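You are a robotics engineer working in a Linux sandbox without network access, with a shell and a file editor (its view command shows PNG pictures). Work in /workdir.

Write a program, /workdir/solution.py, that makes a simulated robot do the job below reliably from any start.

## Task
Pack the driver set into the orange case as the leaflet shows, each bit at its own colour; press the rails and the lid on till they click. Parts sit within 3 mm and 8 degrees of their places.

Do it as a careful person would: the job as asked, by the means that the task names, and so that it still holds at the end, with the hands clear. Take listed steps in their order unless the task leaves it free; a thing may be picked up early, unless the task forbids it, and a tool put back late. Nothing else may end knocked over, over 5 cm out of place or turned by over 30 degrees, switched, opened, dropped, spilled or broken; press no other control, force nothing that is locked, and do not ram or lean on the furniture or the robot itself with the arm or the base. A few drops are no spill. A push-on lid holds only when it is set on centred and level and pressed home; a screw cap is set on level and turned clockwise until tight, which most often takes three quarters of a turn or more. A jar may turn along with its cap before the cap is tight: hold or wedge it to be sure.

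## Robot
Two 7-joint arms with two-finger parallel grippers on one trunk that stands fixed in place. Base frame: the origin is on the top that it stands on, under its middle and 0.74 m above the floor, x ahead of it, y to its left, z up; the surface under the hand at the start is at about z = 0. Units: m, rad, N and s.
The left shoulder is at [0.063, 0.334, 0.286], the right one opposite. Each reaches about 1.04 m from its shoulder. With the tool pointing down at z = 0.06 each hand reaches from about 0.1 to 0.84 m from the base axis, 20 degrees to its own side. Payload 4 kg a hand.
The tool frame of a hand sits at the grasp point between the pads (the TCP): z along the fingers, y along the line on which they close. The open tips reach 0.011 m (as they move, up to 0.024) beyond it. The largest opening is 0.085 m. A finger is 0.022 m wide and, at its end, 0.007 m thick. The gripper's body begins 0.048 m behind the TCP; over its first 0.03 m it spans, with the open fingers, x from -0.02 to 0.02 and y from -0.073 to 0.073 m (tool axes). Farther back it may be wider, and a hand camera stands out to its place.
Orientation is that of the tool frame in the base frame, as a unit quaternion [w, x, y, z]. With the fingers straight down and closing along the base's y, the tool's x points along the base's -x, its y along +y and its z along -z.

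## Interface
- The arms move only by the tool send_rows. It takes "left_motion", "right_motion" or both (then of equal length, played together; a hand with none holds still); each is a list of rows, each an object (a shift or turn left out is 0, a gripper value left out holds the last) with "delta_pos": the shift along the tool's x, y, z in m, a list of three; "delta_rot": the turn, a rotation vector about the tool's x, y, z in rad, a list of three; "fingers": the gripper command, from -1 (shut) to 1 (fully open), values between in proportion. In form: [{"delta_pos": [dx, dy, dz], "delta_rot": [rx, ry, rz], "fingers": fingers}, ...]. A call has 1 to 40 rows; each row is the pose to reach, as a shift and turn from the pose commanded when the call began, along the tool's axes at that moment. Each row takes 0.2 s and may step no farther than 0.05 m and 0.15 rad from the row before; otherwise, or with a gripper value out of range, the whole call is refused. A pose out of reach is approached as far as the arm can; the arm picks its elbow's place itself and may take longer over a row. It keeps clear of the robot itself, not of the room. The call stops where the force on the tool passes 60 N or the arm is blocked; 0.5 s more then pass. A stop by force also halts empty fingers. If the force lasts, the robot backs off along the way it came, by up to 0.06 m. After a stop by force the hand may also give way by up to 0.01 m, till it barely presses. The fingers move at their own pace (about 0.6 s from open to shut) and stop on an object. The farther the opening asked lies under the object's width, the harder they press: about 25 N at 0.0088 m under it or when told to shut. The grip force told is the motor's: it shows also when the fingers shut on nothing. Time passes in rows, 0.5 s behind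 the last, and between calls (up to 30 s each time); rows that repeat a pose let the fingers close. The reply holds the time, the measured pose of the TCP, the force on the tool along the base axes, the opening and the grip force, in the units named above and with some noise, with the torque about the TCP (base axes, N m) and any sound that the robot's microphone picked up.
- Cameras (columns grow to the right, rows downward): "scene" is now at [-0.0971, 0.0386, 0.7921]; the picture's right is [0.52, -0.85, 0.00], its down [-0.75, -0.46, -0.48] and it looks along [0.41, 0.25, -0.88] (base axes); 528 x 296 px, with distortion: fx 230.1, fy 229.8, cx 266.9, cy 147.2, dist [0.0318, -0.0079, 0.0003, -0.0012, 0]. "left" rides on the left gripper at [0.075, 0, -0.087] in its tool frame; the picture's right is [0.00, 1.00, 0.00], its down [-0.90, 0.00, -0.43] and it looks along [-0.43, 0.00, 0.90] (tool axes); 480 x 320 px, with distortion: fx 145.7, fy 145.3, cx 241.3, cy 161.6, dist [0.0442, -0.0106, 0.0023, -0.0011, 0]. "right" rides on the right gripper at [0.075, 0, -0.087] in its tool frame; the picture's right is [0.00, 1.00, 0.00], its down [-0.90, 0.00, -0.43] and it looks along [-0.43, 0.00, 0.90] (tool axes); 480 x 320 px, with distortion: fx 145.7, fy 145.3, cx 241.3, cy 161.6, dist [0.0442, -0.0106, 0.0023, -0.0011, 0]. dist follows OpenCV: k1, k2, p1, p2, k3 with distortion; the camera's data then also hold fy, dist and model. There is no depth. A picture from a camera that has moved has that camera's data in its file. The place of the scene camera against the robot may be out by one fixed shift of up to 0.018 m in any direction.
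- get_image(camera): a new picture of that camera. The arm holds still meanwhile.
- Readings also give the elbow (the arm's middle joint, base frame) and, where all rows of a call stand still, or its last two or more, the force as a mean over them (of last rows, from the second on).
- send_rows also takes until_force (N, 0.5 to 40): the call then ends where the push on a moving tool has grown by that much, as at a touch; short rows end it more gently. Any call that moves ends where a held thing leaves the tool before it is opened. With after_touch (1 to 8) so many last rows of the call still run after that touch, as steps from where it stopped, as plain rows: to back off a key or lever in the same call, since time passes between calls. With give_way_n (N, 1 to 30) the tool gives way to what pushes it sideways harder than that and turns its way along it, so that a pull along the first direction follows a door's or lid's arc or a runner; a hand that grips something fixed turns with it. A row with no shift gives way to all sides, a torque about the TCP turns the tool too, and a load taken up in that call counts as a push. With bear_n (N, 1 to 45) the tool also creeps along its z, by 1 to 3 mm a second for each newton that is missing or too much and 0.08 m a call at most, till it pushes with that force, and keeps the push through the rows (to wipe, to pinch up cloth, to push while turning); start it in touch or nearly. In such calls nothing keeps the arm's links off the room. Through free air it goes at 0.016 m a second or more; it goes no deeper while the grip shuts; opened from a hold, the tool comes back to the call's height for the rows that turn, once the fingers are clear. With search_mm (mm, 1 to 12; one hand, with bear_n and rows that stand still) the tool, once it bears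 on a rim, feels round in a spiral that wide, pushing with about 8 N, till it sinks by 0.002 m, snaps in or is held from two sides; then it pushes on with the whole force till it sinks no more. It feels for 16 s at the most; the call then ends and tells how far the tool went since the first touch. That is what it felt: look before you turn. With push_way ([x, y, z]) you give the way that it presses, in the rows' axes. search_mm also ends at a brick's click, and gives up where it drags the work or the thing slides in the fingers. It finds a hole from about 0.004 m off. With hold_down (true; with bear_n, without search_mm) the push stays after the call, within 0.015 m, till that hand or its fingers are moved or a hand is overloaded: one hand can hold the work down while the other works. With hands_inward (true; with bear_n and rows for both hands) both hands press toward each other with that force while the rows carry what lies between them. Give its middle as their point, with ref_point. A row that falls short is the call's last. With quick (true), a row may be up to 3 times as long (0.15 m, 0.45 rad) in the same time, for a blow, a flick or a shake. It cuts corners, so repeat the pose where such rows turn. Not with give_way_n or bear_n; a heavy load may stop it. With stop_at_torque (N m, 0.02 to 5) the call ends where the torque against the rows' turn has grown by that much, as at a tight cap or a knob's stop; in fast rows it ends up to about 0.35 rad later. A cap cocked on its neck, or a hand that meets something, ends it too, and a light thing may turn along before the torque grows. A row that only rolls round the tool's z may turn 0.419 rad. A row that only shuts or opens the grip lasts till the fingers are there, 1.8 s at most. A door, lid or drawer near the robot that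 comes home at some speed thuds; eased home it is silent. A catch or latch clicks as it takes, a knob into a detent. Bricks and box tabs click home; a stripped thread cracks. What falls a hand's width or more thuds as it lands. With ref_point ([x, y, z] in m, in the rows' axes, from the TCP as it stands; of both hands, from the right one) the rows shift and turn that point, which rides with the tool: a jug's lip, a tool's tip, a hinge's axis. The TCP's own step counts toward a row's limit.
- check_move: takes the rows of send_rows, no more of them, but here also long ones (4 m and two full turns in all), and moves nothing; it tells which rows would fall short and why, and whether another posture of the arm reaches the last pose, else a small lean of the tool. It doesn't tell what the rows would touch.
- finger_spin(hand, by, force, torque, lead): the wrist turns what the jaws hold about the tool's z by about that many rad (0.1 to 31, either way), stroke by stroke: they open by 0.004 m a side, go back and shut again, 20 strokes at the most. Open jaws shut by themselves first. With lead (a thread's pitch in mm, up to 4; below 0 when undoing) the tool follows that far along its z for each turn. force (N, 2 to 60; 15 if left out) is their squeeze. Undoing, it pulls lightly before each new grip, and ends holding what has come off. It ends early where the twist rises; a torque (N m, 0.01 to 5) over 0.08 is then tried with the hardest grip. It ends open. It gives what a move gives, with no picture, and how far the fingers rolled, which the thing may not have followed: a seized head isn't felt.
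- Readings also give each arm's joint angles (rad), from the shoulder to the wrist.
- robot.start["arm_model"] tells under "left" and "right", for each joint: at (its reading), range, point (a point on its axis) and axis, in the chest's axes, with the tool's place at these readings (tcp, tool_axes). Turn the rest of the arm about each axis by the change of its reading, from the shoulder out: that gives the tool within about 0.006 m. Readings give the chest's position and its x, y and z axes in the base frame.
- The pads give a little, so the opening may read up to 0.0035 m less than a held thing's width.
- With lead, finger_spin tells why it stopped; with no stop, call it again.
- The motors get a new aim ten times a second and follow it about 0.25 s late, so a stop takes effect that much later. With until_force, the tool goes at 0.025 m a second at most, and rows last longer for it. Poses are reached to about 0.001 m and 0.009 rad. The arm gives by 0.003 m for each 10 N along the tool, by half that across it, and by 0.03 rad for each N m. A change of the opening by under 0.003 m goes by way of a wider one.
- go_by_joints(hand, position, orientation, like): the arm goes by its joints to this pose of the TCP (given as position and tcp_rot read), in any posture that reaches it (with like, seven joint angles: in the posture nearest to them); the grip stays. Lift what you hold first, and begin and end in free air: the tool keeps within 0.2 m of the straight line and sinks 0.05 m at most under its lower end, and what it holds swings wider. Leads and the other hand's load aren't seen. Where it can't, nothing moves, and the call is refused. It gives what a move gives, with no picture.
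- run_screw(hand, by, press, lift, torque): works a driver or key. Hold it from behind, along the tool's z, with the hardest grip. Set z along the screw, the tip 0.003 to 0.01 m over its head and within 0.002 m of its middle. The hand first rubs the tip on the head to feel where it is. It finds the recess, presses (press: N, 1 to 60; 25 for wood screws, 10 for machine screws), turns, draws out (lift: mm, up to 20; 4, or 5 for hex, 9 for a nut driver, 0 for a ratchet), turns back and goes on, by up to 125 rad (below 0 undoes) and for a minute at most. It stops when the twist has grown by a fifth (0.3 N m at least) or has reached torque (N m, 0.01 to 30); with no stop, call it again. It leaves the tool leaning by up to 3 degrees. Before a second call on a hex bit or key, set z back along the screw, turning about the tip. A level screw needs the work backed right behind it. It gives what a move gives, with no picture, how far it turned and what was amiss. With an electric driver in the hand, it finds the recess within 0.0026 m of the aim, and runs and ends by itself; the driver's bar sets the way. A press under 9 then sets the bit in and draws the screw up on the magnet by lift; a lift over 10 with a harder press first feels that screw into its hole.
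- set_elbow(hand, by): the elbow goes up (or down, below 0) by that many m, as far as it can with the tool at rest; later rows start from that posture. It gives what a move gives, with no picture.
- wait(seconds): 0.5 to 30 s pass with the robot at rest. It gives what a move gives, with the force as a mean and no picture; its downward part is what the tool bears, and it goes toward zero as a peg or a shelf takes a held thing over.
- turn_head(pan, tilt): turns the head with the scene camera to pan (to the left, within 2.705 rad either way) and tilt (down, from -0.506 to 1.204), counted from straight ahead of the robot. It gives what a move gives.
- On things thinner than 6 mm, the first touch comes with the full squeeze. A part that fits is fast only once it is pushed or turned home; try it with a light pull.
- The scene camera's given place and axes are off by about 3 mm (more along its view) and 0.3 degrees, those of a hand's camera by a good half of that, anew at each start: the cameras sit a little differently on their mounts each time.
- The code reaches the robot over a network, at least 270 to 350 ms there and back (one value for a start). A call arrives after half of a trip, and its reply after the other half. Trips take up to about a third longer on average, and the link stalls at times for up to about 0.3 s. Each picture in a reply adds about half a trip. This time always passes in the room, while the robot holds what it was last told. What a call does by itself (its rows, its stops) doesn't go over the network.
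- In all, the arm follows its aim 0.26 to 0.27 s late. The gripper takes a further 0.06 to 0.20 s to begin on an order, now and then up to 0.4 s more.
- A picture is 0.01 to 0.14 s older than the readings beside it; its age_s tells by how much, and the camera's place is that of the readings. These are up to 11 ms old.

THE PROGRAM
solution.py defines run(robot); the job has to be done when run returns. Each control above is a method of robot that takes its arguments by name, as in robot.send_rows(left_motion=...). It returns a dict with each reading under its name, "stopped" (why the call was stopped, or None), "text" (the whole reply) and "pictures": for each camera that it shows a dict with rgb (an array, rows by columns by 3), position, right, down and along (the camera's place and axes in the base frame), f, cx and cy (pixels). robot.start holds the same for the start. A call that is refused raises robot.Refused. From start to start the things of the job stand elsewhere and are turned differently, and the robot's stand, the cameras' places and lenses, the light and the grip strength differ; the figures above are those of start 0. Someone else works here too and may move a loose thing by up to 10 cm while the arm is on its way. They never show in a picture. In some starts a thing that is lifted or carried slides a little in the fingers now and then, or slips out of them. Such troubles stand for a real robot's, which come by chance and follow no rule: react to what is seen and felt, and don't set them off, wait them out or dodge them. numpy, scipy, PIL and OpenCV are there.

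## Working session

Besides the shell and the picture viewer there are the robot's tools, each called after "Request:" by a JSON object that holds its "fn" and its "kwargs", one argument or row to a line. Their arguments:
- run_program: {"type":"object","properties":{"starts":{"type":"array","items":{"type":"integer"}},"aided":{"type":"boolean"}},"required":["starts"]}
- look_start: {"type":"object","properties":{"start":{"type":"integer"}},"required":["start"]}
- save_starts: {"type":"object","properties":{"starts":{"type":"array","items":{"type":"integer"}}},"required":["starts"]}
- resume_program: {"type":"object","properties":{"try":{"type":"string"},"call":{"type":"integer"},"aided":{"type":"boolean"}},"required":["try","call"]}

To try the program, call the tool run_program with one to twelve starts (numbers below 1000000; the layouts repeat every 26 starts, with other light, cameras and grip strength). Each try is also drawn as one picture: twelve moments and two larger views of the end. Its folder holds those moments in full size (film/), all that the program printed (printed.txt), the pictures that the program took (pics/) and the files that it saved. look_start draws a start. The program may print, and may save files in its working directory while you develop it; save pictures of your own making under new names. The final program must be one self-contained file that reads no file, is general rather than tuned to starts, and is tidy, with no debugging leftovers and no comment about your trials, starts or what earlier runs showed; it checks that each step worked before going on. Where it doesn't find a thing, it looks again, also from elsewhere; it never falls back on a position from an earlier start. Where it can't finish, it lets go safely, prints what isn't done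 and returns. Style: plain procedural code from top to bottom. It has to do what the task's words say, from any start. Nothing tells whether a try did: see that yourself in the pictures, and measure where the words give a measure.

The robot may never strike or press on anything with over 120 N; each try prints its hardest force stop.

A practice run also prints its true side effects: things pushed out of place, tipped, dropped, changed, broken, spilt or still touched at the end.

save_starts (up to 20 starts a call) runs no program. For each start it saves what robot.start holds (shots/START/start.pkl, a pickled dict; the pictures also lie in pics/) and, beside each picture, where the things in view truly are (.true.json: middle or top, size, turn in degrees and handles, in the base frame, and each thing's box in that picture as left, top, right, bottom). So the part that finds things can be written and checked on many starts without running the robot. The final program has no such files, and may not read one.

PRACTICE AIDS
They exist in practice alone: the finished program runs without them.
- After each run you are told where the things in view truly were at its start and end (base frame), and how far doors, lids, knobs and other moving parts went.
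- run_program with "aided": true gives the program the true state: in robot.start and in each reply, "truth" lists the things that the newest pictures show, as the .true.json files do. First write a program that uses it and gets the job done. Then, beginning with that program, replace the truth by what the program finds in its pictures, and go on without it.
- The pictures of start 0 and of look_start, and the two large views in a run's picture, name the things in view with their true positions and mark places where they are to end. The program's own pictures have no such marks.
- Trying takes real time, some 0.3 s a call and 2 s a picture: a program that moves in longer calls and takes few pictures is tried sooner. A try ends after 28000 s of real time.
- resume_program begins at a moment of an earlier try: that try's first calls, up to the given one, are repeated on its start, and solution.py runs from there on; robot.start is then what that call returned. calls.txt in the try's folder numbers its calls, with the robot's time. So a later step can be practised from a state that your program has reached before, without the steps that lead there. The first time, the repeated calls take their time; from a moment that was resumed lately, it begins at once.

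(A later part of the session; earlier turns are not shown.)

```bash
cd /workdir && ls && wc -l src/*.py harness.py inject.py && cat src/s1_shapes.py
```

```text
cam.py
dev.py
ed.py
ex.sh
exp3.py
exp4.py
fell.py
harness.py
inject.py
lib0.py
lib1.py
lib2.py
ln.sh
mk23.py
mk26.py
mk40.py
pics
pk.py
runs
seg.py
shots
sm.sh
solution.py
src
src_v15
start0
sum9.py
t1.py
t10.py
t11.py
t12.py
t13.py
t14.py
t15.py
t16.py
t17.py
t18.py
t19.py
t2.py
t20.py
t21.py
t22.py
t23.py
t24.py
t25.py
t27.py
t28.py
t29.py
t3.py
t30.py
t31.py
t32.py
t33.py
t34.py
t35.py
t36.py
t37.py
t38.py
t39.py
t4.py
t40.py
t41.py
t42.py
t43.py
t5.py
t6.py
t7.py
t8.py
t9.py
tmp
up.py
vw.py
  128 src/s1_shapes.py
  309 src/s2_vision.py
  291 src/s3_motion.py
  449 src/s4_find.py
  141 src/s5_plan.py
  286 src/s6_job.py
   69 harness.py
   20 inject.py
 1693 total
"""Pack the driver set into the orange case and press the lid on."""
import contextlib
import functools
import itertools

import cv2
import numpy as np
from scipy.ndimage import percentile_filter
from scipy.optimize import least_squares, linear_sum_assignment
from scipy.spatial.transform import Rotation

# ---------------------------------------------------------------- the things
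# A pose is (x, y, z of the foot, yaw). Shapes are given in mm, all else in m.

WOOD, FOAM, BLACK = (160, 135, 100), (78, 77, 73), (35, 33, 32)
ORANGE, SHADE, STEEL = (205, 115, 58), (30, 14, 6), (160, 158, 150)
MIRRORED, GREY = (130, 110, 82), (128, 122, 112)  # steel that mirrors the bench, and the room
BIT_COLOURS = {
    "red": (160, 58, 45), "orange": (190, 105, 45), "yellow": (190, 160, 45),
    "green": (62, 115, 55), "blue": (55, 80, 135), "purple": (105, 65, 125),
    "white": (200, 195, 180), "pink": (195, 115, 130),
}
# socket: (width across the flats of its hole, outer diameter)
SOCKETS = {"socket 8": (8, 13), "socket 10": (10, 15), "socket 12": (12, 17.5),
           "socket 14": (14, 20), "socket 17": (17, 23)}
# rail: (length, its colours from the square end to the round one)
RAILS = {"long rail": (104, ("red", "orange", "yellow", "green", "blue")),
         "short rail": (64, ("purple", "white", "pink"))}
# In the leaflet's order: part -> (what takes it, x, y, z of its foot there, depth of the pocket)
PLACES = {
    "long rail": ("case", -36.5, 54, 10, 10), "short rail": ("case", 56, 54, 10, 10),
    "ratchet": ("case", 0, -19, 14, 6), "driver": ("case", -1, -52, 14, 6),
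    "socket 8": ("case", -76, 16, 10, 10), "socket 10": ("case", -50, 16, 10, 10),
    "socket 12": ("case", -22, 16, 10, 10), "socket 14": ("case", 8, 16, 10, 10),
    "socket 17": ("case", 41, 16, 10, 10), "extension": ("case", 74, 16, 10, 10),
    "red": ("long rail", -40, 0, 10, 12), "orange": ("long rail", -20, 0, 10, 12),
    "yellow": ("long rail", 0, 0, 10, 12), "green": ("long rail", 20, 0, 10, 12),
    "blue": ("long rail", 40, 0, 10, 12), "purple": ("short rail", -20, 0, 10, 12),
    "white": ("short rail", 0, 0, 10, 12), "pink": ("short rail", 20, 0, 10, 12),
    "lid": ("case", 0, 0, 10, 10),
}


def oblong(x0, x1, width, y=0):
    return np.array([(x0, y - width / 2), (x1, y - width / 2), (x1, y + width / 2), (x0, y + width / 2)])


def disc(x, diameter, y=0, sides=24):
    turn = np.arange(sides) * 2 * np.pi / sides
    return np.c_[x + diameter / 2 * np.cos(turn), y + diameter / 2 * np.sin(turn)]


def tongue(x0, x1, width, y=0):
    """An oblong whose end at x1 is bevelled."""
    return np.r_[oblong(x0, x1 - 0.25 * width, width, y), oblong(x0, x1, 0.45 * width, y)]


def prism(outline, *levels):
    return np.vstack([np.c_[outline, np.full(len(outline), z)] for z in levels]) / 1000


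def rod(x0, x1, diameter, z, sides=16):
    return prism(disc(0, diameter, z, sides), x0, x1)[:, [2, 0, 1]]


def corners_of(solids):
    return np.vstack([solid[1] for solid in solids])


def build_shapes():
    """Each thing as convex solids in painting order: (colour, corners[, a rim it is seen through])."""
    pockets = [(tongue(-89, 16.5, 21.5, 54), 10), (tongue(23.5, 89, 21.5, 54), 10), (disc(74, 12.5, 16), 10),
               (disc(-50, 27, -19), 14), (np.r_[oblong(-45, -40, 13.5, -19), tongue(50, 63.5, 17, -19)], 14),
               (oblong(-65, 21, 21.5, -52), 14), (oblong(0, 62, 9.5, -52), 14)]
    pockets += [(disc(PLACES[name][1], outer + 1.5, 16), 10) for name, (_, outer) in SOCKETS.items()]
    shapes = {"case": [((150, 70, 20), prism(oblong(-98, 98, 150), 0, 10)),
                       (ORANGE, prism(oblong(-98, 98, 150), 10)),
                       (BLACK, prism(oblong(-94.5, 94.5, 143), 10, 20)),
                       (FOAM, prism(oblong(-94.5, 94.5, 143), 20))]}
    shapes["case"] += [(SHADE, prism(outline, 20)) for outline, _ in pockets]
    shapes["case"] += [(ORANGE, prism(outline, floor), prism(outline, 20)) for outline, floor in pockets]
    for name, (length, colours) in RAILS.items():
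        body = tongue(-length / 2, length / 2, 20)
        shapes[name] = [(BLACK, prism(body, 0, 22)), ((58, 55, 50), prism(body, 22))]
        for colour in colours:
            shapes[name] += [(BIT_COLOURS[colour], prism(disc(PLACES[colour][1], 16.5), 22)),
                             (BLACK, prism(disc(PLACES[colour][1], 8.5), 22))]
    shapes["ratchet"] = [(STEEL, prism(oblong(-45, -9, 10.5), 10)), (STEEL, prism(disc(-50, 24.5), 13)),
                         ((175, 58, 46), prism(np.r_[oblong(-9, 0, 13.5), tongue(50, 62.5, 16)], 0, 13)),
                         (FOAM, prism(disc(-50, 17), 14)), (STEEL, prism(oblong(-53.3, -46.7, 6.6), 23))]
    shapes["driver"] = [(STEEL, rod(20, 62, 8, 11)),
                        ((45, 100, 90), np.r_[rod(-59, 17, 25, 11, 6), rod(-62, 20, 18, 11, 6)])]
    for name, (flats, outer) in SOCKETS.items():
        shapes[name] = [(MIRRORED, prism(disc(0, outer), 0, 27)), (STEEL, prism(disc(0, outer), 27)),
                        ((50, 46, 40), prism(disc(0, 1.06 * flats), 27))]
    shapes["extension"] = [(WOOD, prism(disc(0, 13), 0, 30)), (STEEL, prism(disc(0, 13), 30)),
                           (STEEL, prism(disc(0, 7.5), 30, 54))]
    for name, colour in BIT_COLOURS.items():
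        shapes[name] = [(WOOD, prism(disc(0, 7), 0, 13)),
                        ([0.55 * value for value in colour], np.r_[prism(disc(0, 10.5), 13), prism(disc(0, 12), 30)]),
                        (colour, prism(disc(0, 12), 30)),
                        (MIRRORED, np.r_[prism(disc(0, 6.5), 30, 36), prism(disc(0, 4), 50)])]
    shapes["block"] = [(WOOD, prism(oblong(-108, 108, 44), 0, 18))]
    shapes["lid"] = [((118, 110, 85), prism(oblong(-98, 98, 150), 0, 68)), ((55, 50, 38), prism(oblong(-98, 98, 150), 0)),
                     ((110, 99, 72), prism(oblong(-95, 95, 144), 0)), ((50, 48, 46), prism(oblong(-36, 36, 14), 68, 91))]
    return shapes


def build_lying_shapes():
    """The round parts as they look lying down, when their steel mirrors the room instead of the bench."""
    shapes = {"extension": [(GREY, prism(disc(0, 10.5), 0, 12)), (GREY, prism(disc(0, 13), 13, 30)),
                            (GREY, prism(disc(0, 7.5), 30, 54))]}
    for name, (flats, outer) in SOCKETS.items():
        ring = disc(0, outer, sides=12)
        band = [np.r_[prism(ring[[k - 1, k]], 11.2), prism(ring[[k, k - 1]], 12.8)] for k in range(12)]
        shapes[name] = [(GREY, prism(ring, 0, 27)), ((50, 46, 40), prism(disc(0, 1.06 * flats), 27))]
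        shapes[name] += [((70, 85, 125), facet) for facet in band]
    for name, colour in BIT_COLOURS.items():
        shapes[name] = [(GREY, prism(disc(0, 7), 0, 13)), (GREY, np.r_[prism(disc(0, 6.5), 30, 36), prism(disc(0, 4), 50)]),
                        (colour, prism(disc(0, 12), 13, 30))]
    return shapes


SHAPES, LYING_SHAPES = build_shapes(), build_lying_shapes()
LEAFLET_LEAN = 0.61
BENCH = np.array([(-0.02, -0.7), (0.76, 0.76)])  # corners of the part of the bench within reach
SURVEYED = np.array([(0.15, -0.45), (0.57, 0.65)])  # corners of the camera's places that show all of it
TALLEST = 0.145  # height to keep above where the bench has not been seen yet
```

```bash
cd /workdir && cat src/s2_vision.py
```

```text
# ---------------------------------------------------------------- geometry


def wrap(angle):
    return (angle + np.pi) % (2 * np.pi) - np.pi


def about_z(yaw):
    c, s = np.cos(yaw), np.sin(yaw)
    return np.array([[c, -s, 0], [s, c, 0], [0, 0, 1]])


def to_world(pose, points):
    return np.asarray(points) @ about_z(pose[3]).T + pose[:3]


def to_local(pose, points):
    return (np.asarray(points) - pose[:3]) @ about_z(pose[3])


def raster(low, high, level, cell):
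    """Points of a level plane between two corners; columns run along x and rows along y."""
    x, y = np.meshgrid(np.arange(low[0], high[0], cell), np.arange(low[1], high[1], cell))
    return np.dstack([x, y, np.full_like(x, level)])


# ---------------------------------------------------------------- pictures


def features(rgb):
    """Lightness, red against green and yellow against blue; each is zero on lit wood."""
    red, green, blue = np.moveaxis(np.float32(rgb) / np.float32(WOOD), -1, 0)
    root = np.sqrt((red + 2 * green + blue) / 4 + 0.1)
    return np.stack([root - np.float32(1.1 ** 0.5), (red - green) / root, ((red + green) / 2 - blue) / root], -1)


def make_view(picture, camera, hues):
    """A picture with its camera's data, balanced on the bench's wood: the commonest hue in the camera's tally."""
    rgb = np.float32(picture["rgb"]) + 2
    red, blue = np.log(rgb[..., 0] / rgb[..., 1]), np.log(rgb[..., 2] / rgb[..., 1])
    warm = (rgb[..., 1] > 60) & (rgb[..., 0] < 250) & (red - blue > 0.15) & (red < 0.4)
    counts, reds, blues = np.histogram2d(red[warm], blue[warm], 50, [[-0.1, 0.4], [-0.6, 0]])
    hues += counts
    i, j = np.unravel_index(cv2.GaussianBlur(hues, (0, 0), 2).argmax(), hues.shape)
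    wood = warm & (abs(red - reds[i] - 0.005) < 0.04) & (abs(blue - blues[j] - 0.006) < 0.08)
    if wood.any():
        rgb *= np.float32(WOOD) / np.median(rgb[wood], 0)
    return {"camera": camera, "rgb": rgb, "eye": np.array(picture["position"], float),
            "axes": np.array([picture["right"], picture["down"], picture["along"]], float),
            "focal": np.array([picture["f"], picture.get("fy", picture["f"])]),
            "centre": np.array([picture["cx"], picture["cy"]]), "dist": picture.get("dist", np.zeros(5))}


def matte(view):
    """The view with the highlights on steel dimmed to plain grey."""
    return {**view, "rgb": view["rgb"] / np.maximum(view["rgb"].min(-1, keepdims=True) / GREY[2], 1)}


def remount(view, mount):
    """The view with its camera shifted (mount[:3]) and turned (mount[3:]) along its own axes."""
    turn = Rotation.from_rotvec(mount[3:]).as_matrix()
    return {**view, "eye": view["eye"] + mount[:3] @ view["axes"], "axes": turn.T @ view["axes"]}


def project(view, points):
    """Pixels of points, and whether the picture shows them."""
    ahead = (points - view["eye"]) @ view["axes"].T
    depth = np.maximum(ahead[..., 2], 1e-3)
    x, y = np.clip(ahead[..., 0] / depth, -1.8, 1.8), np.clip(ahead[..., 1] / depth, -1.3, 1.3)
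    k1, k2, p1, p2, k3 = view["dist"]
    r = x * x + y * y
    gain = 1 + r * (k1 + r * (k2 + r * k3))
    pixels = np.stack([x * gain + 2 * p1 * x * y + p2 * (r + 2 * x * x),
                       y * gain + p1 * (r + 2 * y * y) + 2 * p2 * x * y], -1) * view["focal"] + view["centre"]
    rows, columns = view["rgb"].shape[:2]
    shown = ((pixels > 1) & (pixels < (columns - 2, rows - 2))).all(-1)
    if "range" in view:
        shown &= depth < view["range"][np.int32((y + 1.31) * 50), np.int32((x + 1.81) * 50)]
    return np.float32(pixels), shown


def sample(view, points):
    pixels, shown = project(view, points)
    return np.maximum(cv2.remap(view["rgb"], pixels, None, cv2.INTER_CUBIC), 0), shown


def cast(points, eye, level):
    """Where points appear on a level plane when seen from the eye."""
    return (eye + (points - eye) * ((level - eye[2]) / (points[:, 2] - eye[2]))[:, None])[:, :2]


def faces_away(corners, eye):
    """Whether a solid is a flat face, with its corners anticlockwise, that shows its back to the eye."""
    normal = np.cross(corners[1] - corners[0], corners[2] - corners[0])
    return abs((corners - corners[0]) @ normal).max() < 1e-15 and (eye - corners[0]) @ normal < 0


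def paint(solids, eye, plane, ground=WOOD):
    """How solids look from the eye, drawn on a raster of their own frame."""
    cell = plane[0, 1, 0] - plane[0, 0, 0]
    canvas = np.full((3 * plane.shape[0], 3 * plane.shape[1], 3), ground, np.uint8)
    for colour, *corners in solids:
        if faces_away(corners[0], eye):
            continue
        hulls = [cv2.convexHull(np.float32((cast(c, eye, plane[0, 0, 2]) - plane[0, 0, :2]) * 3 / cell + 1))
                 for c in corners]
        hull = hulls[0] if len(hulls) == 1 else cv2.intersectConvexConvex(*hulls)[1]
        if hull is not None and (abs(hull) < 1e5).all():
            cv2.fillPoly(canvas, [np.int32(np.round(hull))], colour)
    return cv2.resize(np.float32(canvas), plane.shape[1::-1], interpolation=cv2.INTER_AREA)


def match_edges(view, solids, pose, reach, ground=WOOD):
    """Slide the painted thing's edges across the picture's, up to `reach` pixels to each side.

    Gives for each edge point its place and normal, the ray along which it was found and how alike it looked.
    """
    eye = to_local(pose, view["eye"])
    corners = corners_of(solids)
    level = corners[:, 2].mean()
    cell = np.linalg.norm(eye - (0, 0, level)) / view["focal"][0] / 3
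    outline = cast(corners, eye, level)
    half, slide = 6, int(3 * reach)
    plane = raster(outline.min(0) - 12 * cell, outline.max(0) + 12 * cell, level, cell)
    drawing = paint(solids, eye, plane, ground)
    rows, columns = np.nonzero(cv2.Canny(np.uint8(drawing), 30, 60))
    rows, columns = rows[::1 + len(rows) // 900], columns[::1 + len(rows) // 900]
    sharp = cv2.GaussianBlur(drawing, (0, 0), 1.2)
    gx, gy = (cv2.Sobel(sharp, -1, *order)[rows, columns] for order in ((1, 0), (0, 1)))
    angle = np.arctan2(2 * (gx * gy).sum(1), (gx * gx - gy * gy).sum(1)) / 2
    normals = np.c_[np.cos(angle), np.sin(angle), 0 * angle]
    points = plane[rows, columns]
    lines = points[:, None] + normals[:, None] * cell * np.arange(-half - slide, half + slide + 1)[:, None]
    cells = np.float32((lines[:, slide:-slide, :2] - plane[0, 0, :2]) / cell)
    expected = np.diff(features(cv2.remap(cv2.GaussianBlur(drawing, (0, 0), 1.8), cells, None, cv2.INTER_LINEAR)), axis=1)
    colours, shown = sample(view, to_world(pose, lines))
    seen = np.lib.stride_tricks.sliding_window_view(np.diff(features(colours), axis=1), 2 * half, axis=1)
    power = (expected ** 2).sum((1, 2))[:, None] + 1e-9
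    alike = np.einsum("nkc,nsck->ns", expected, seen) / np.sqrt(power * ((seen ** 2).sum((2, 3)) + 0.1 * power))
    shifts = np.arange(-slide, slide + 1)
    best = (alike * (1 - 0.3 * (shifts / slide) ** 2))[:, 1:-1].argmax(1) + 1
    before, peak, after = (alike[np.arange(len(best)), best + k] for k in (-1, 0, 1))
    shift = shifts[best] + np.clip((after - before) / np.maximum(4 * peak - 2 * before - 2 * after, 1e-6), -1, 1)
    rays = (to_world(pose, points + normals * cell * shift[:, None]) - view["eye"]) @ view["axes"].T
    keep = shown.all(1)
    return {"points": points[keep], "normals": normals[keep], "rays": rays[keep], "pixel": 3 * cell,
            "weights": np.clip(2 * peak[keep] - 0.8, 0, 1), "alike": alike[keep, slide], "share": keep.mean()}


def edge_errors(view, edges, pose):
    """Weighted distances, in pixels, of matched edges from where the pose puts them."""
    eye = to_local(pose, view["eye"])
    rays = edges["rays"] @ view["axes"] @ about_z(pose[3])
    found = eye + rays * ((edges["points"][:, 2] - eye[2]) / rays[:, 2])[:, None]
    return edges["weights"] * ((found - edges["points"]) * edges["normals"]).sum(1) / edges["pixel"]


def fit(views, solids, pose, free=(0, 1, 3), ground=WOOD, reaches=(4, 2, 1)):
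    """Refine the free entries of a pose on the views; also tell how well the thing matches there (up to 1)."""
    pose = np.array(pose, float)
    steps = np.diag([0.001, 0.001, 0.001, 0.02])[list(free)]
    for reach in reaches:
        matches = [match_edges(view, solids, pose, reach, ground) for view in views]

        def errors(change):
            return np.concatenate([edge_errors(view, edges, pose + change @ steps)
                                   for view, edges in zip(views, matches)] + [0.1 * change])

        pose = pose + least_squares(errors, np.zeros(len(free)), loss="soft_l1", f_scale=0.3, ftol=1e-4).x @ steps
    alike = np.concatenate([edges["alike"] for edges in matches])
    return pose, alike.mean() if max(edges["share"] for edges in matches) > 0.2 else 0.0


def fit_mount(views, solids, pose):
    """The error of a hand camera's mount that makes its views of one thing agree."""
    steps = np.array([0.001, 0.001, 0.0005, 0.02] + [0.002] * 3 + [0.003] * 3)
    values = np.r_[pose, np.zeros(6)]
    prior = np.array([0, 0, 10, 0, 1, 1, 1, 1, 1, 1])
    for reach in (5, 2, 1):
        matches = [match_edges(remount(view, values[4:]), solids, values[:4], reach) for view in views]

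        def errors(scaled):
            trial = scaled * steps
            return np.concatenate([edge_errors(remount(view, trial[4:]), edges, trial[:4])
                                   for view, edges in zip(views, matches)] + [prior * scaled])

        values = least_squares(errors, values / steps, loss="soft_l1", f_scale=0.3).x * steps
    return values[4:], values[:4]


def preference(view, pose, corners, first, second):
    """By how much the view, round these corners, is more like the first solids than the second; 0 if out of sight."""
    eye, level = to_local(pose, view["eye"]), corners[:, 2].mean()
    outline = cast(corners, eye, level)
    plane = raster(outline.min(0) - 0.004, outline.max(0) + 0.004, level, 0.001)
    colours, shown = sample(view, to_world(pose, plane))
    images = features([colours] + [cv2.GaussianBlur(paint(solids, eye, plane), (0, 0), 1) for solids in (first, second)])
    weights = cv2.GaussianBlur(np.float32(np.linalg.norm(images[1] - images[2], axis=-1) > 0.05), (0, 0), 1.5)
    if weights[shown].sum() <= weights.sum() / 2:
        return 0.0
    values = images[:, shown] - np.average(images[:, shown], 1, weights[shown])[:, None]
    alike = np.corrcoef((values * np.sqrt(weights[shown, None])).reshape(3, -1))[0]
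    return alike[1] - alike[2]


def mosaic(views, plane):
    """The plane's colours, each taken from the views that see it most steeply, and where any does."""
    total, weights = np.float32(WOOD) * 1e-6, 1e-6
    for view in views:
        colours, shown = sample(view, plane)
        offset = view["eye"] - plane
        steep = offset[..., 2] / np.linalg.norm(offset, axis=-1)
        weight = cv2.blur(np.float32(cv2.erode(np.uint8(shown), np.ones((9, 9)))), (9, 9)) * steep ** 16
        total, weights = total + colours * weight[..., None], weights + weight[..., None]
    return np.float32(total / weights), weights[..., 0] > 1e-4


def detail(rgb, width):
    values = features(rgb)
    return values - cv2.GaussianBlur(values, (0, 0), width)


def likeness_map(views, solids, plane, yaws, ground=WOOD):
    """How much each place of the plane looks like the thing from above, and at which of the yaws."""
    cell = plane[0, 1, 0] - plane[0, 0, 0]
    eye = np.array([0, 0, np.median([view["eye"][2] for view in views])])
    size = np.linalg.norm(cast(corners_of(solids), eye, plane[0, 0, 2]), axis=1).max()
    half = int(size / cell) + 5
    patch = raster([-half * cell] * 2, [(half + 0.5) * cell] * 2, plane[0, 0, 2], cell)
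    colours, known = mosaic(views, plane)
    image = cv2.copyMakeBorder(detail(colours, 4), *[half] * 4, cv2.BORDER_CONSTANT)
    energy = (image ** 2).sum(-1)
    maps = []
    for yaw in yaws:
        turned = [(colour, *[c @ about_z(yaw).T for c in corners]) for colour, *corners in solids]
        template = detail(cv2.GaussianBlur(paint(turned, eye, patch, ground), (0, 0), 0.8), 4)
        power = (template ** 2).sum(-1)
        support = cv2.dilate(np.float32(power > 0.004 * power.max()), np.ones((3, 3)))
        maps.append(cv2.matchTemplate(image, template, cv2.TM_CCORR) / np.sqrt(
            power.sum() * (cv2.matchTemplate(energy, support, cv2.TM_CCORR) + 0.2 * power.sum())))
    return np.max(maps, 0) * known, np.array(yaws)[np.argmax(maps, 0)]


def oddity_map(views, plane, levels):
    """How surely something small stands at each place: at these levels it differs from its surroundings in all views."""
    total, weights = 0, 0.15
    for view in views:
        rgb = np.uint8(np.clip(0.8 * cv2.GaussianBlur(view["rgb"], (0, 0), 0.8), 0, 255))
        odd = np.linalg.norm((features(rgb) - features(cv2.medianBlur(rgb, 19))) * (0.5, 1, 1), axis=-1)
        odd = np.float32(cv2.GaussianBlur(odd, (0, 0), 0.8))
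        values, shown = zip(*[sample({**view, "rgb": odd}, plane + level * UP) for level in levels])
        weight = np.all(shown, 0) * (view["eye"][2] / np.linalg.norm(view["eye"] - plane, axis=-1)) ** 5
        total, weights = total + weight * np.log(np.mean(values, 0) / 0.01 + 0.3), weights + weight
    values = cv2.GaussianBlur(np.float32(total / weights), (0, 0), 1)
    ring = cv2.circle(np.zeros((21, 21), np.uint8), (10, 10), 10, 1)
    return values - percentile_filter(values, 85, footprint=ring) / 2


def border_contrast(views, poses, inside, outside, channel):
    """For each pose, how much brighter one colour channel is at the inside points than at the outside ones."""
    turns = np.array([about_z(yaw) for yaw in poses[:, 3]])
    total, count = 0, 0.2 * len(inside)
    for view in views:
        (bright, shown), (dim, also) = (sample(view, poses[:, None, :3] + points @ turns.transpose(0, 2, 1))
                                        for points in (inside, outside))
        step = np.log((bright[..., channel] + 10) / (dim[..., channel] + 10))
        total = total + (np.clip(step, -0.1, 0.25) * (shown & also)).sum(1)
        count = count + (shown & also).sum(1)
    return total / count / 0.25


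def pose_grid(xs, ys, yaws):
    return np.array(list(itertools.product(xs, ys, [0], yaws)))


def leaflet_contrast(views, poses, width):
    """How well a leaning white sheet shows at each pose: the middle of its front edge, x pointing to its back."""
    def border(inset):
        along, up = np.linspace(-0.2, 0.2, 14), np.linspace(0.02, 0.3, 10)
        spots = [(y, inset) for y in along] + [(y, 0.32 - inset) for y in along]
        spots += [(side * (0.21 - inset), s) for s in up for side in (-1, 1)]
        return np.array([(s * np.sin(LEAFLET_LEAN), y, s * np.cos(LEAFLET_LEAN)) for y, s in spots])

    return border_contrast(views, poses, border(width), border(-width), 2)


def refine_leaflet(views, pose):
    for width in (0.012, 0.004, 0.004):
        near = pose + width * pose_grid(*[np.linspace(-5, 5, 15)] * 2, np.linspace(-10, 10, 9))
        pose = near[leaflet_contrast(views, near, width).argmax()]
    return pose


def find_leaflets(views):
    poses = pose_grid(np.arange(0.3, 0.8, 0.015), np.arange(-1, 1, 0.015), np.linspace(-0.24, 0.24, 7))
    scores = leaflet_contrast(views, poses, 0.015)
    leaflets = []
    while scores.max() > 0.45:
        leaflets.append(refine_leaflet(views, poses[scores.argmax()]))
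        scores[abs(poses[:, 1] - leaflets[-1][1]) < 0.4] = 0
    return leaflets


def find_wall(views, nearest):
    """Pose of the foot of the wall behind the bench, no nearer than given."""
    line = np.c_[np.zeros(60), np.linspace(-0.9, 0.9, 60), np.zeros(60)]
    poses = pose_grid(np.arange(nearest, nearest + 0.2, 0.004), [0], np.linspace(-0.2, 0.2, 41))
    return poses[border_contrast(views, poses, line - (0.008, 0, 0), line + (0.008, 0, 0), 0).argmax()]
```

```bash
cd /workdir && cat src/s3_motion.py
```

```text
# ---------------------------------------------------------------- the arms and the room

SHOULDERS = {"left": np.array([0.06, 0.33, 0.286]), "right": np.array([0.06, -0.33, 0.286])}
UPPER_ARM, FOREARM, WRIST_TO_TCP = 0.4208, 0.3143, 0.3095
TCP_TO_TIP = 0.024
LOOKING_GAP = 0.03  # the fingers' opening for views that are compared with each other
CAMERA_IN_TOOL = np.array([0.075, 0, -0.087])
CAMERA_AXES = np.array([(0, 1, 0), (-0.9026, 0, -0.4305), (-0.4305, 0, 0.9026)])  # right, down, along
UP = np.array([0, 0, 1.0])

# What is known during a run: the robot, its last readings, the poses of the things, and so on.
known = {}


def tool_axes(yaw, pitch=0.0):
    """Fingers down, the hand's camera looking along yaw; pitch swings the fingertips that way."""
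    c, s = np.cos(pitch), np.sin(pitch)
    return about_z(yaw) @ np.array([[-c, 0, s], [0, 1, 0], [-s, 0, -c]])


def joints_for(hand, position, axes):
    """The joint angles of the elbow-up posture at a tool pose, or None if it is out of reach."""
    wrist = position - WRIST_TO_TCP * axes[:, 2] - SHOULDERS[hand]
    span = np.linalg.norm(wrist)
    if not 0.25 < span < 0.728 or np.hypot(*wrist[:2]) < 0.12:
        return None
    azimuth = np.arctan2(wrist[1], wrist[0])
    elbow = np.arccos((span ** 2 - UPPER_ARM ** 2 - FOREARM ** 2) / (2 * UPPER_ARM * FOREARM))
    shoulder = np.arccos(wrist[2] / span) - np.arctan2(FOREARM * np.sin(elbow), UPPER_ARM + FOREARM * np.cos(elbow))
    c, s = np.cos(shoulder + elbow), np.sin(shoulder + elbow)
    rest = np.array([[c, 0, -s], [0, 1, 0], [s, 0, c]]) @ about_z(-azimuth) @ axes * (-1, -1, 1)
    side = np.sign(SHOULDERS[hand][1])
    joints = np.array([-side * azimuth, shoulder, 0, elbow, side * np.arctan2(rest[1, 2], rest[0, 2]),
                       np.arccos(np.clip(rest[2, 2], -1, 1)), side * np.arctan2(rest[2, 1], -rest[2, 0])])
    return joints if (abs(joints) < (2.3, 2.1, 1, 2.52, 2.0, 2.0, 2.92)).all() else None


def arm_at(hand, joints):
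    """The tool's position and axes, and the places of the seven joints, at these joint angles."""
    model = known["robot"].start["arm_model"][hand]
    turn, shift, places = np.eye(3), np.array(known["readings"]["chest position"]), []
    for axis, point, angle in zip(np.array(model["axis"]), np.array(model["point"]), joints - model["at"]):
        places.append(turn @ point + shift)
        step = cv2.Rodrigues(axis * angle)[0]
        shift, turn = shift + turn @ (point - step @ point), turn @ step
    return turn @ model["tcp"] + shift, turn @ np.transpose(model["tool_axes"]), np.array(places)


def hand_balls(opening):
    """The hand as balls (x, y, z, radius) in the tool frame."""
    pad = opening / 2
    side = np.array([(0.0075, pad + 0.0035, 0.0205, 0.0035), (-0.0075, pad + 0.0035, 0.0205, 0.0035),
                     (0.005, pad + 0.006, 0.008, 0.006), (-0.005, pad + 0.006, 0.008, 0.006),
                     (0, pad + 0.011, -0.012, 0.015), (0, 0.6 * pad + 0.028, -0.035, 0.018),
                     (0, 0.2 * pad + 0.046, -0.06, 0.021), (0, 0.02, -0.07, 0.023), (0.06, 0.026, -0.152, 0.028)])
    middle = [(0, 0, -0.115, 0.045), (-0.035, 0, -0.1, 0.023), (0.08, 0, -0.1, 0.024), (0.05, 0, -0.11, 0.025),
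              (0, 0, -0.18, 0.048), (0, 0, -0.24, 0.048), (0, 0, -0.31, 0.055)]
    return np.vstack([side, side * (1, -1, 1, 1), middle])


def box_around(pose, corners):
    """A box as (centre, axes, half sizes, rounding) round corners given in the pose's frame."""
    low, high = corners.min(0), corners.max(0)
    return to_world(pose, (low + high) / 2), about_z(pose[3]), (high - low) / 2, 0.0


def robot_boxes():
    """The arms' columns and the camera mast."""
    boxes = [((0, 0, 0.01), np.eye(3), (0.03, 0.03, 0), 0.025), ((-0.01, 0, 0.07), np.eye(3), (0.06, 0.02, 0.05), 0.012),
             ((-0.07, 0, 0.45), np.eye(3), (0.05, 0, 0.35), 0.03)]
    for x, y, z in SHOULDERS.values():
        boxes += [((x, y, z / 2), np.eye(3), (0, 0, z / 2), 0.05), ((x, y, z), np.eye(3), (0, 0, 0.05), 0.072)]
    return boxes


def room_boxes(leaflets, wall):
    boxes = [box_around(wall, np.array([(0, -2, -1), (1, 2, 2)]))]
    for pose in leaflets:
        lean = about_z(pose[3]) @ Rotation.from_euler("y", LEAFLET_LEAN).as_matrix()
        boxes += [(pose[:3] + lean @ (0.08, 0, 0.16), lean, (0.08, 0.21, 0.162), 0.004)]
    return boxes


def thing_boxes(*but):
    """Boxes round the things of the job, except the named ones."""
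    boxes = []
    for name, pose in known["poses"].items():
        if name not in but:
            slender = name in ("lid", "extension", "ratchet", "driver")
            pieces = [[solid] for solid in shape_of(name)] if slender else [shape_of(name)]
            boxes += [box_around(pose, corners_of(piece)) for piece in pieces]
    return boxes


def stacked(boxes):
    return [np.array(column, float) for column in zip(*boxes)]


def obstacles(*but):
    return stacked(known["fixed"] + known["clutter"] + thing_boxes(*but))


def distances(boxes, points):
    """How far each point is from the nearest box."""
    centres, axes, halves, roundings = boxes
    out = abs(np.einsum("pbi,bij->pbj", points[:, None] - centres, axes)) - halves
    return (np.linalg.norm(np.maximum(out, 0), axis=2) + np.minimum(out.max(2), 0) - roundings).min(1)


def clearance(boxes, position, axes, balls):
    """The least room round the hand; the fingers themselves may come right down to the bench."""
    centres = position + balls[:, :3] @ axes.T
    over_bench = (centres[:, 2] - balls[:, 3])[balls[:, 3] > 0.016]
    return min((distances(boxes, centres) - balls[:, 3]).min(), over_bench.min())


# ---------------------------------------------------------------- moving


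def note(reply):
    """Keep the readings, and count the catches that have clicked home and not sprung open again."""
    known["readings"].update(reply)
    for line in reply["text"].splitlines():
        if line.startswith("heard"):
            known["clicks"] += line.count("snap") - line.count("pop")
    return reply


def reading(hand, what):
    return np.array(known["readings"][f"{hand}_{what}"], float)


def tool_pose(hand):
    return reading(hand, "position"), Rotation.from_quat(np.roll(reading(hand, "tcp_rot"), -1)).as_matrix()


def glide(hand, position=None, axes=None, opening=None, step=0.02, hold=0, **options):
    """Move the tool along a straight line, set the fingers' opening, and stay for `hold` more rows."""
    start, frame = known["aims"][hand]
    position, axes = start if position is None else position, frame if axes is None else axes
    way, turn = position - start, Rotation.from_matrix(frame.T @ axes).as_rotvec()
    count = min(40, 1 + int(max(np.linalg.norm(way) / step, np.linalg.norm(turn) / 0.1)))
    shares = np.minimum(np.arange(1, count + hold + 1) / count, 1)
    rows = [{"delta_pos": list(way @ frame * share), "delta_rot": list(turn * share)} for share in shares]
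    if opening is not None:
        rows[0]["fingers"] = float(np.clip(opening / 0.0425 - 1, -1, 1))
    stopped = note(known["robot"].send_rows(**{f"{hand}_motion": rows}, **options))["stopped"]
    if stopped and "row's line" not in stopped:
        position, axes = tool_pose(hand)
    elif stopped:
        position = start + way * ((reading(hand, "position") - start) @ way) / (way @ way + 1e-12)
    elif "bear_n" in options:
        position = reading(hand, "position")
    known["aims"][hand] = position, axes
    return not stopped


def swing(hand, position, axes, joints):
    """Move by the joints, in pieces whose arcs keep near the straight line; tells whether the tool got there."""
    robot, halfway = known["robot"], (reading(hand, "joint angles") + joints) / 2
    start, middle = reading(hand, "position"), arm_at(hand, halfway)[:2]
    if np.linalg.norm(middle[0] - (start + position) / 2) > 0.12 or middle[0][2] < min(start[2], position[2]) - 0.025:
        return swing(hand, *middle, halfway) and swing(hand, position, axes, joints)
    reply = note(robot.go_by_joints(hand=hand, position=list(position), like=list(joints),
                                    orientation=list(np.roll(Rotation.from_matrix(axes).as_quat(), 1))))
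    known["aims"][hand] = tool_pose(hand) if reply["stopped"] else (position, axes)
    return not reply["stopped"]


def forearm_room(hand, joints, boxes):
    places = arm_at(hand, joints)[2]
    return distances(boxes, np.linspace(places[3], places[5], 6)).min() - 0.055


def swing_is_clear(hand, start, end, boxes, balls, ends):
    """Whether hand and forearm keep their distance between two postures; near the ends of the way less will do."""
    for share in np.linspace(0, 1, 4 + int(abs(end - start)[:6].max() / 0.03 + abs(end - start)[6] / 0.15))[1:]:
        joints = start + share * (end - start)
        position, axes, _ = arm_at(hand, joints)
        wanted = np.min([rooms - 0.004 + 0.1 * np.linalg.norm(position - point) for point, rooms in ends], 0)
        rooms = clearance(boxes, position, axes, balls), forearm_room(hand, joints, boxes)
        if (rooms < np.minimum(wanted, 0.02)).any():
            return False
    return True


def raised(hand, position, axes, by):
    """A tool pose higher up, drawn toward the shoulder where the arm would not reach it."""
    wrist = position + by * UP - WRIST_TO_TCP * axes[:, 2] - SHOULDERS[hand]
    spare = 1 - np.sqrt(max(0.72 ** 2 - wrist[2] ** 2, 0)) / np.hypot(*wrist[:2])
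    return position + by * UP - max(spare, 0) * wrist * (1, 1, 0), axes


def park(hand):
    side = np.sign(SHOULDERS[hand][1])
    position = np.array([0.06, 0.68 * side, 0.32])
    return np.linalg.norm(reading(hand, "position") - position) < 0.02 or route(hand, position, tool_axes(-side * np.pi / 2))


def route(hand, position, axes):
    """Take the hand, and what it holds, to a pose by the lowest way that has room."""
    boxes = obstacles(known["held"])
    balls = np.vstack([hand_balls(reading(hand, "gripper_width")), known["load"]])
    here, start, end = tool_pose(hand), reading(hand, "joint angles"), joints_for(hand, position, axes)
    ends = [(pose[0], np.array([clearance(boxes, *pose, balls), forearm_room(hand, joints, boxes)]))
            for pose, joints in ((here, start), ((position, axes), end))]
    ways = [[]]
    for by in (0.04, 0.08, 0.14, 0.22, 0.3):
        first, last = raised(hand, *here, by), raised(hand, position, axes, by)
        ways += [[first], [last], [first, last]]
        for yaw in (2.0, np.pi, -2.0):
            middle = SHOULDERS[hand] * (1, 0.6, 0) + (0.26, 0, 0.14 + by), tool_axes(yaw)
            ways += [[middle], [first, middle, last]]
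    for way in ways:
        stops = way + [(position, axes)]
        postures = [reading(hand, "joint angles")] + [joints_for(hand, *stop) for stop in stops]
        if all(posture is not None for posture in postures) and all(
                swing_is_clear(hand, a, b, boxes, balls, ends) for a, b in zip(postures, postures[1:])):
            with contextlib.suppress(known["robot"].Refused):
                return all(swing(hand, *stop, posture) for stop, posture in zip(stops, postures[1:]))
    return False


def travel(hand, position, axes):
    """Like route, after the other arm has got out of the way."""
    known["hand"] = hand
    return park("left" if hand == "right" else "right") and route(hand, position, axes)


def effort(hand, joints):
    """A small cost for changing hands and for turning the joints far."""
    return 0.4 * (hand != known["hand"]) + 0.05 * abs(joints - reading(hand, "joint angles")).max()


# ---------------------------------------------------------------- looking


def clear_range(view, gap):
    """How deep a hand camera sees in each direction, past its fingers and up to the fixed things."""
    rays = raster((-1.8, -1.3), (1.81, 1.31), 1, 0.02)
    x, y = abs(rays[..., 0]), rays[..., 1]
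    depth = np.where((y < 0.06 + 0.5 * np.maximum(x - 0.6, 0)) | ((y < 0.3) & (x < (gap / 2 - 0.003) / 0.135)), 9.0, 0)
    for centre, axes, half, rounding in known["fixed"]:
        start, way = (view["eye"] - centre) @ axes, rays @ view["axes"] @ axes + 1e-12
        faces = [(side * np.add(half, 0.9 * rounding) - start) / way for side in (-1, 1)]
        enters, leaves = np.minimum(*faces).max(-1), np.maximum(*faces).min(-1)
        depth = np.where((0 < enters) & (enters < leaves), np.minimum(depth, enters + 0.025), depth)
    return depth


def snap(camera):
    """A new view. A hand camera's reported place is first brought in line with the hand's own readings."""
    picture = known["robot"].get_image(camera=camera)["pictures"][camera]
    view = make_view(picture, camera, known["hues"].setdefault(camera, np.zeros((50, 50))))
    if camera == "scene":
        return view
    position, axes = tool_pose(camera)
    known["biases"][camera].append(np.r_[position + axes @ CAMERA_IN_TOOL - view["eye"],
                                         Rotation.from_matrix(axes @ CAMERA_AXES.T @ view["axes"]).as_rotvec()])
    bias = np.median(known["biases"][camera], 0)
    view.update(eye=view["eye"] + bias[:3], axes=Rotation.from_rotvec(bias[3:]).apply(view["axes"]))
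    view["range"] = clear_range(view, 0 if known["held"] else reading(camera, "gripper_width"))
    view["tool"] = known["aims"][camera]
    return remount(view, known["mounts"][camera])


def look_at(point, distance, hand=None, yaw=None, slant=0.08):
    """A hand camera's view of a point from as steeply above as there is room for; hand and yaw are wishes."""
    boxes, screens = obstacles(known["held"]), stacked(known["fixed"] + thing_boxes(known["held"]))
    options = []
    for arm, turn, pitch, tip, aside in itertools.product(
            [known["hand"]] if known["held"] else SHOULDERS, np.arange(-5, 7) * np.pi / 6,
            (0, -0.3, 0.3, -0.6, 0.6), (slant, 0.3), (0, -0.3, 0.3)):
        axes = tool_axes(turn + (yaw or 0), pitch)
        sight = axes @ (-tip, aside, 1) / np.linalg.norm((tip, aside, 1))
        position = point - distance * sight - axes @ CAMERA_IN_TOOL
        position = position - sight * max(0.105 - position[2], 0) / -sight[2]
        joints = joints_for(arm, position, axes)
        if joints is not None:
            cost = 2.5 * np.arccos(-sight[2]) + 2 * abs(pitch) + effort(arm, joints)
            cost += (hand not in (None, arm)) * 3 + (yaw is not None) * 0.9 * abs(turn)
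            options.append((cost, arm, position, axes, sight))
    for _, arm, position, axes, sight in sorted(options, key=lambda option: option[0]):
        balls = np.vstack([hand_balls(reading(arm, "gripper_width")), known["load"]])
        line_of_sight = point - np.linspace(0.08, distance, 8)[:, None] * sight
        if clearance(boxes, position, axes, balls) > 0.015 and distances(screens, line_of_sight).min() > 0.01:
            if travel(arm, position, axes):
                return snap(arm)
    return None
```

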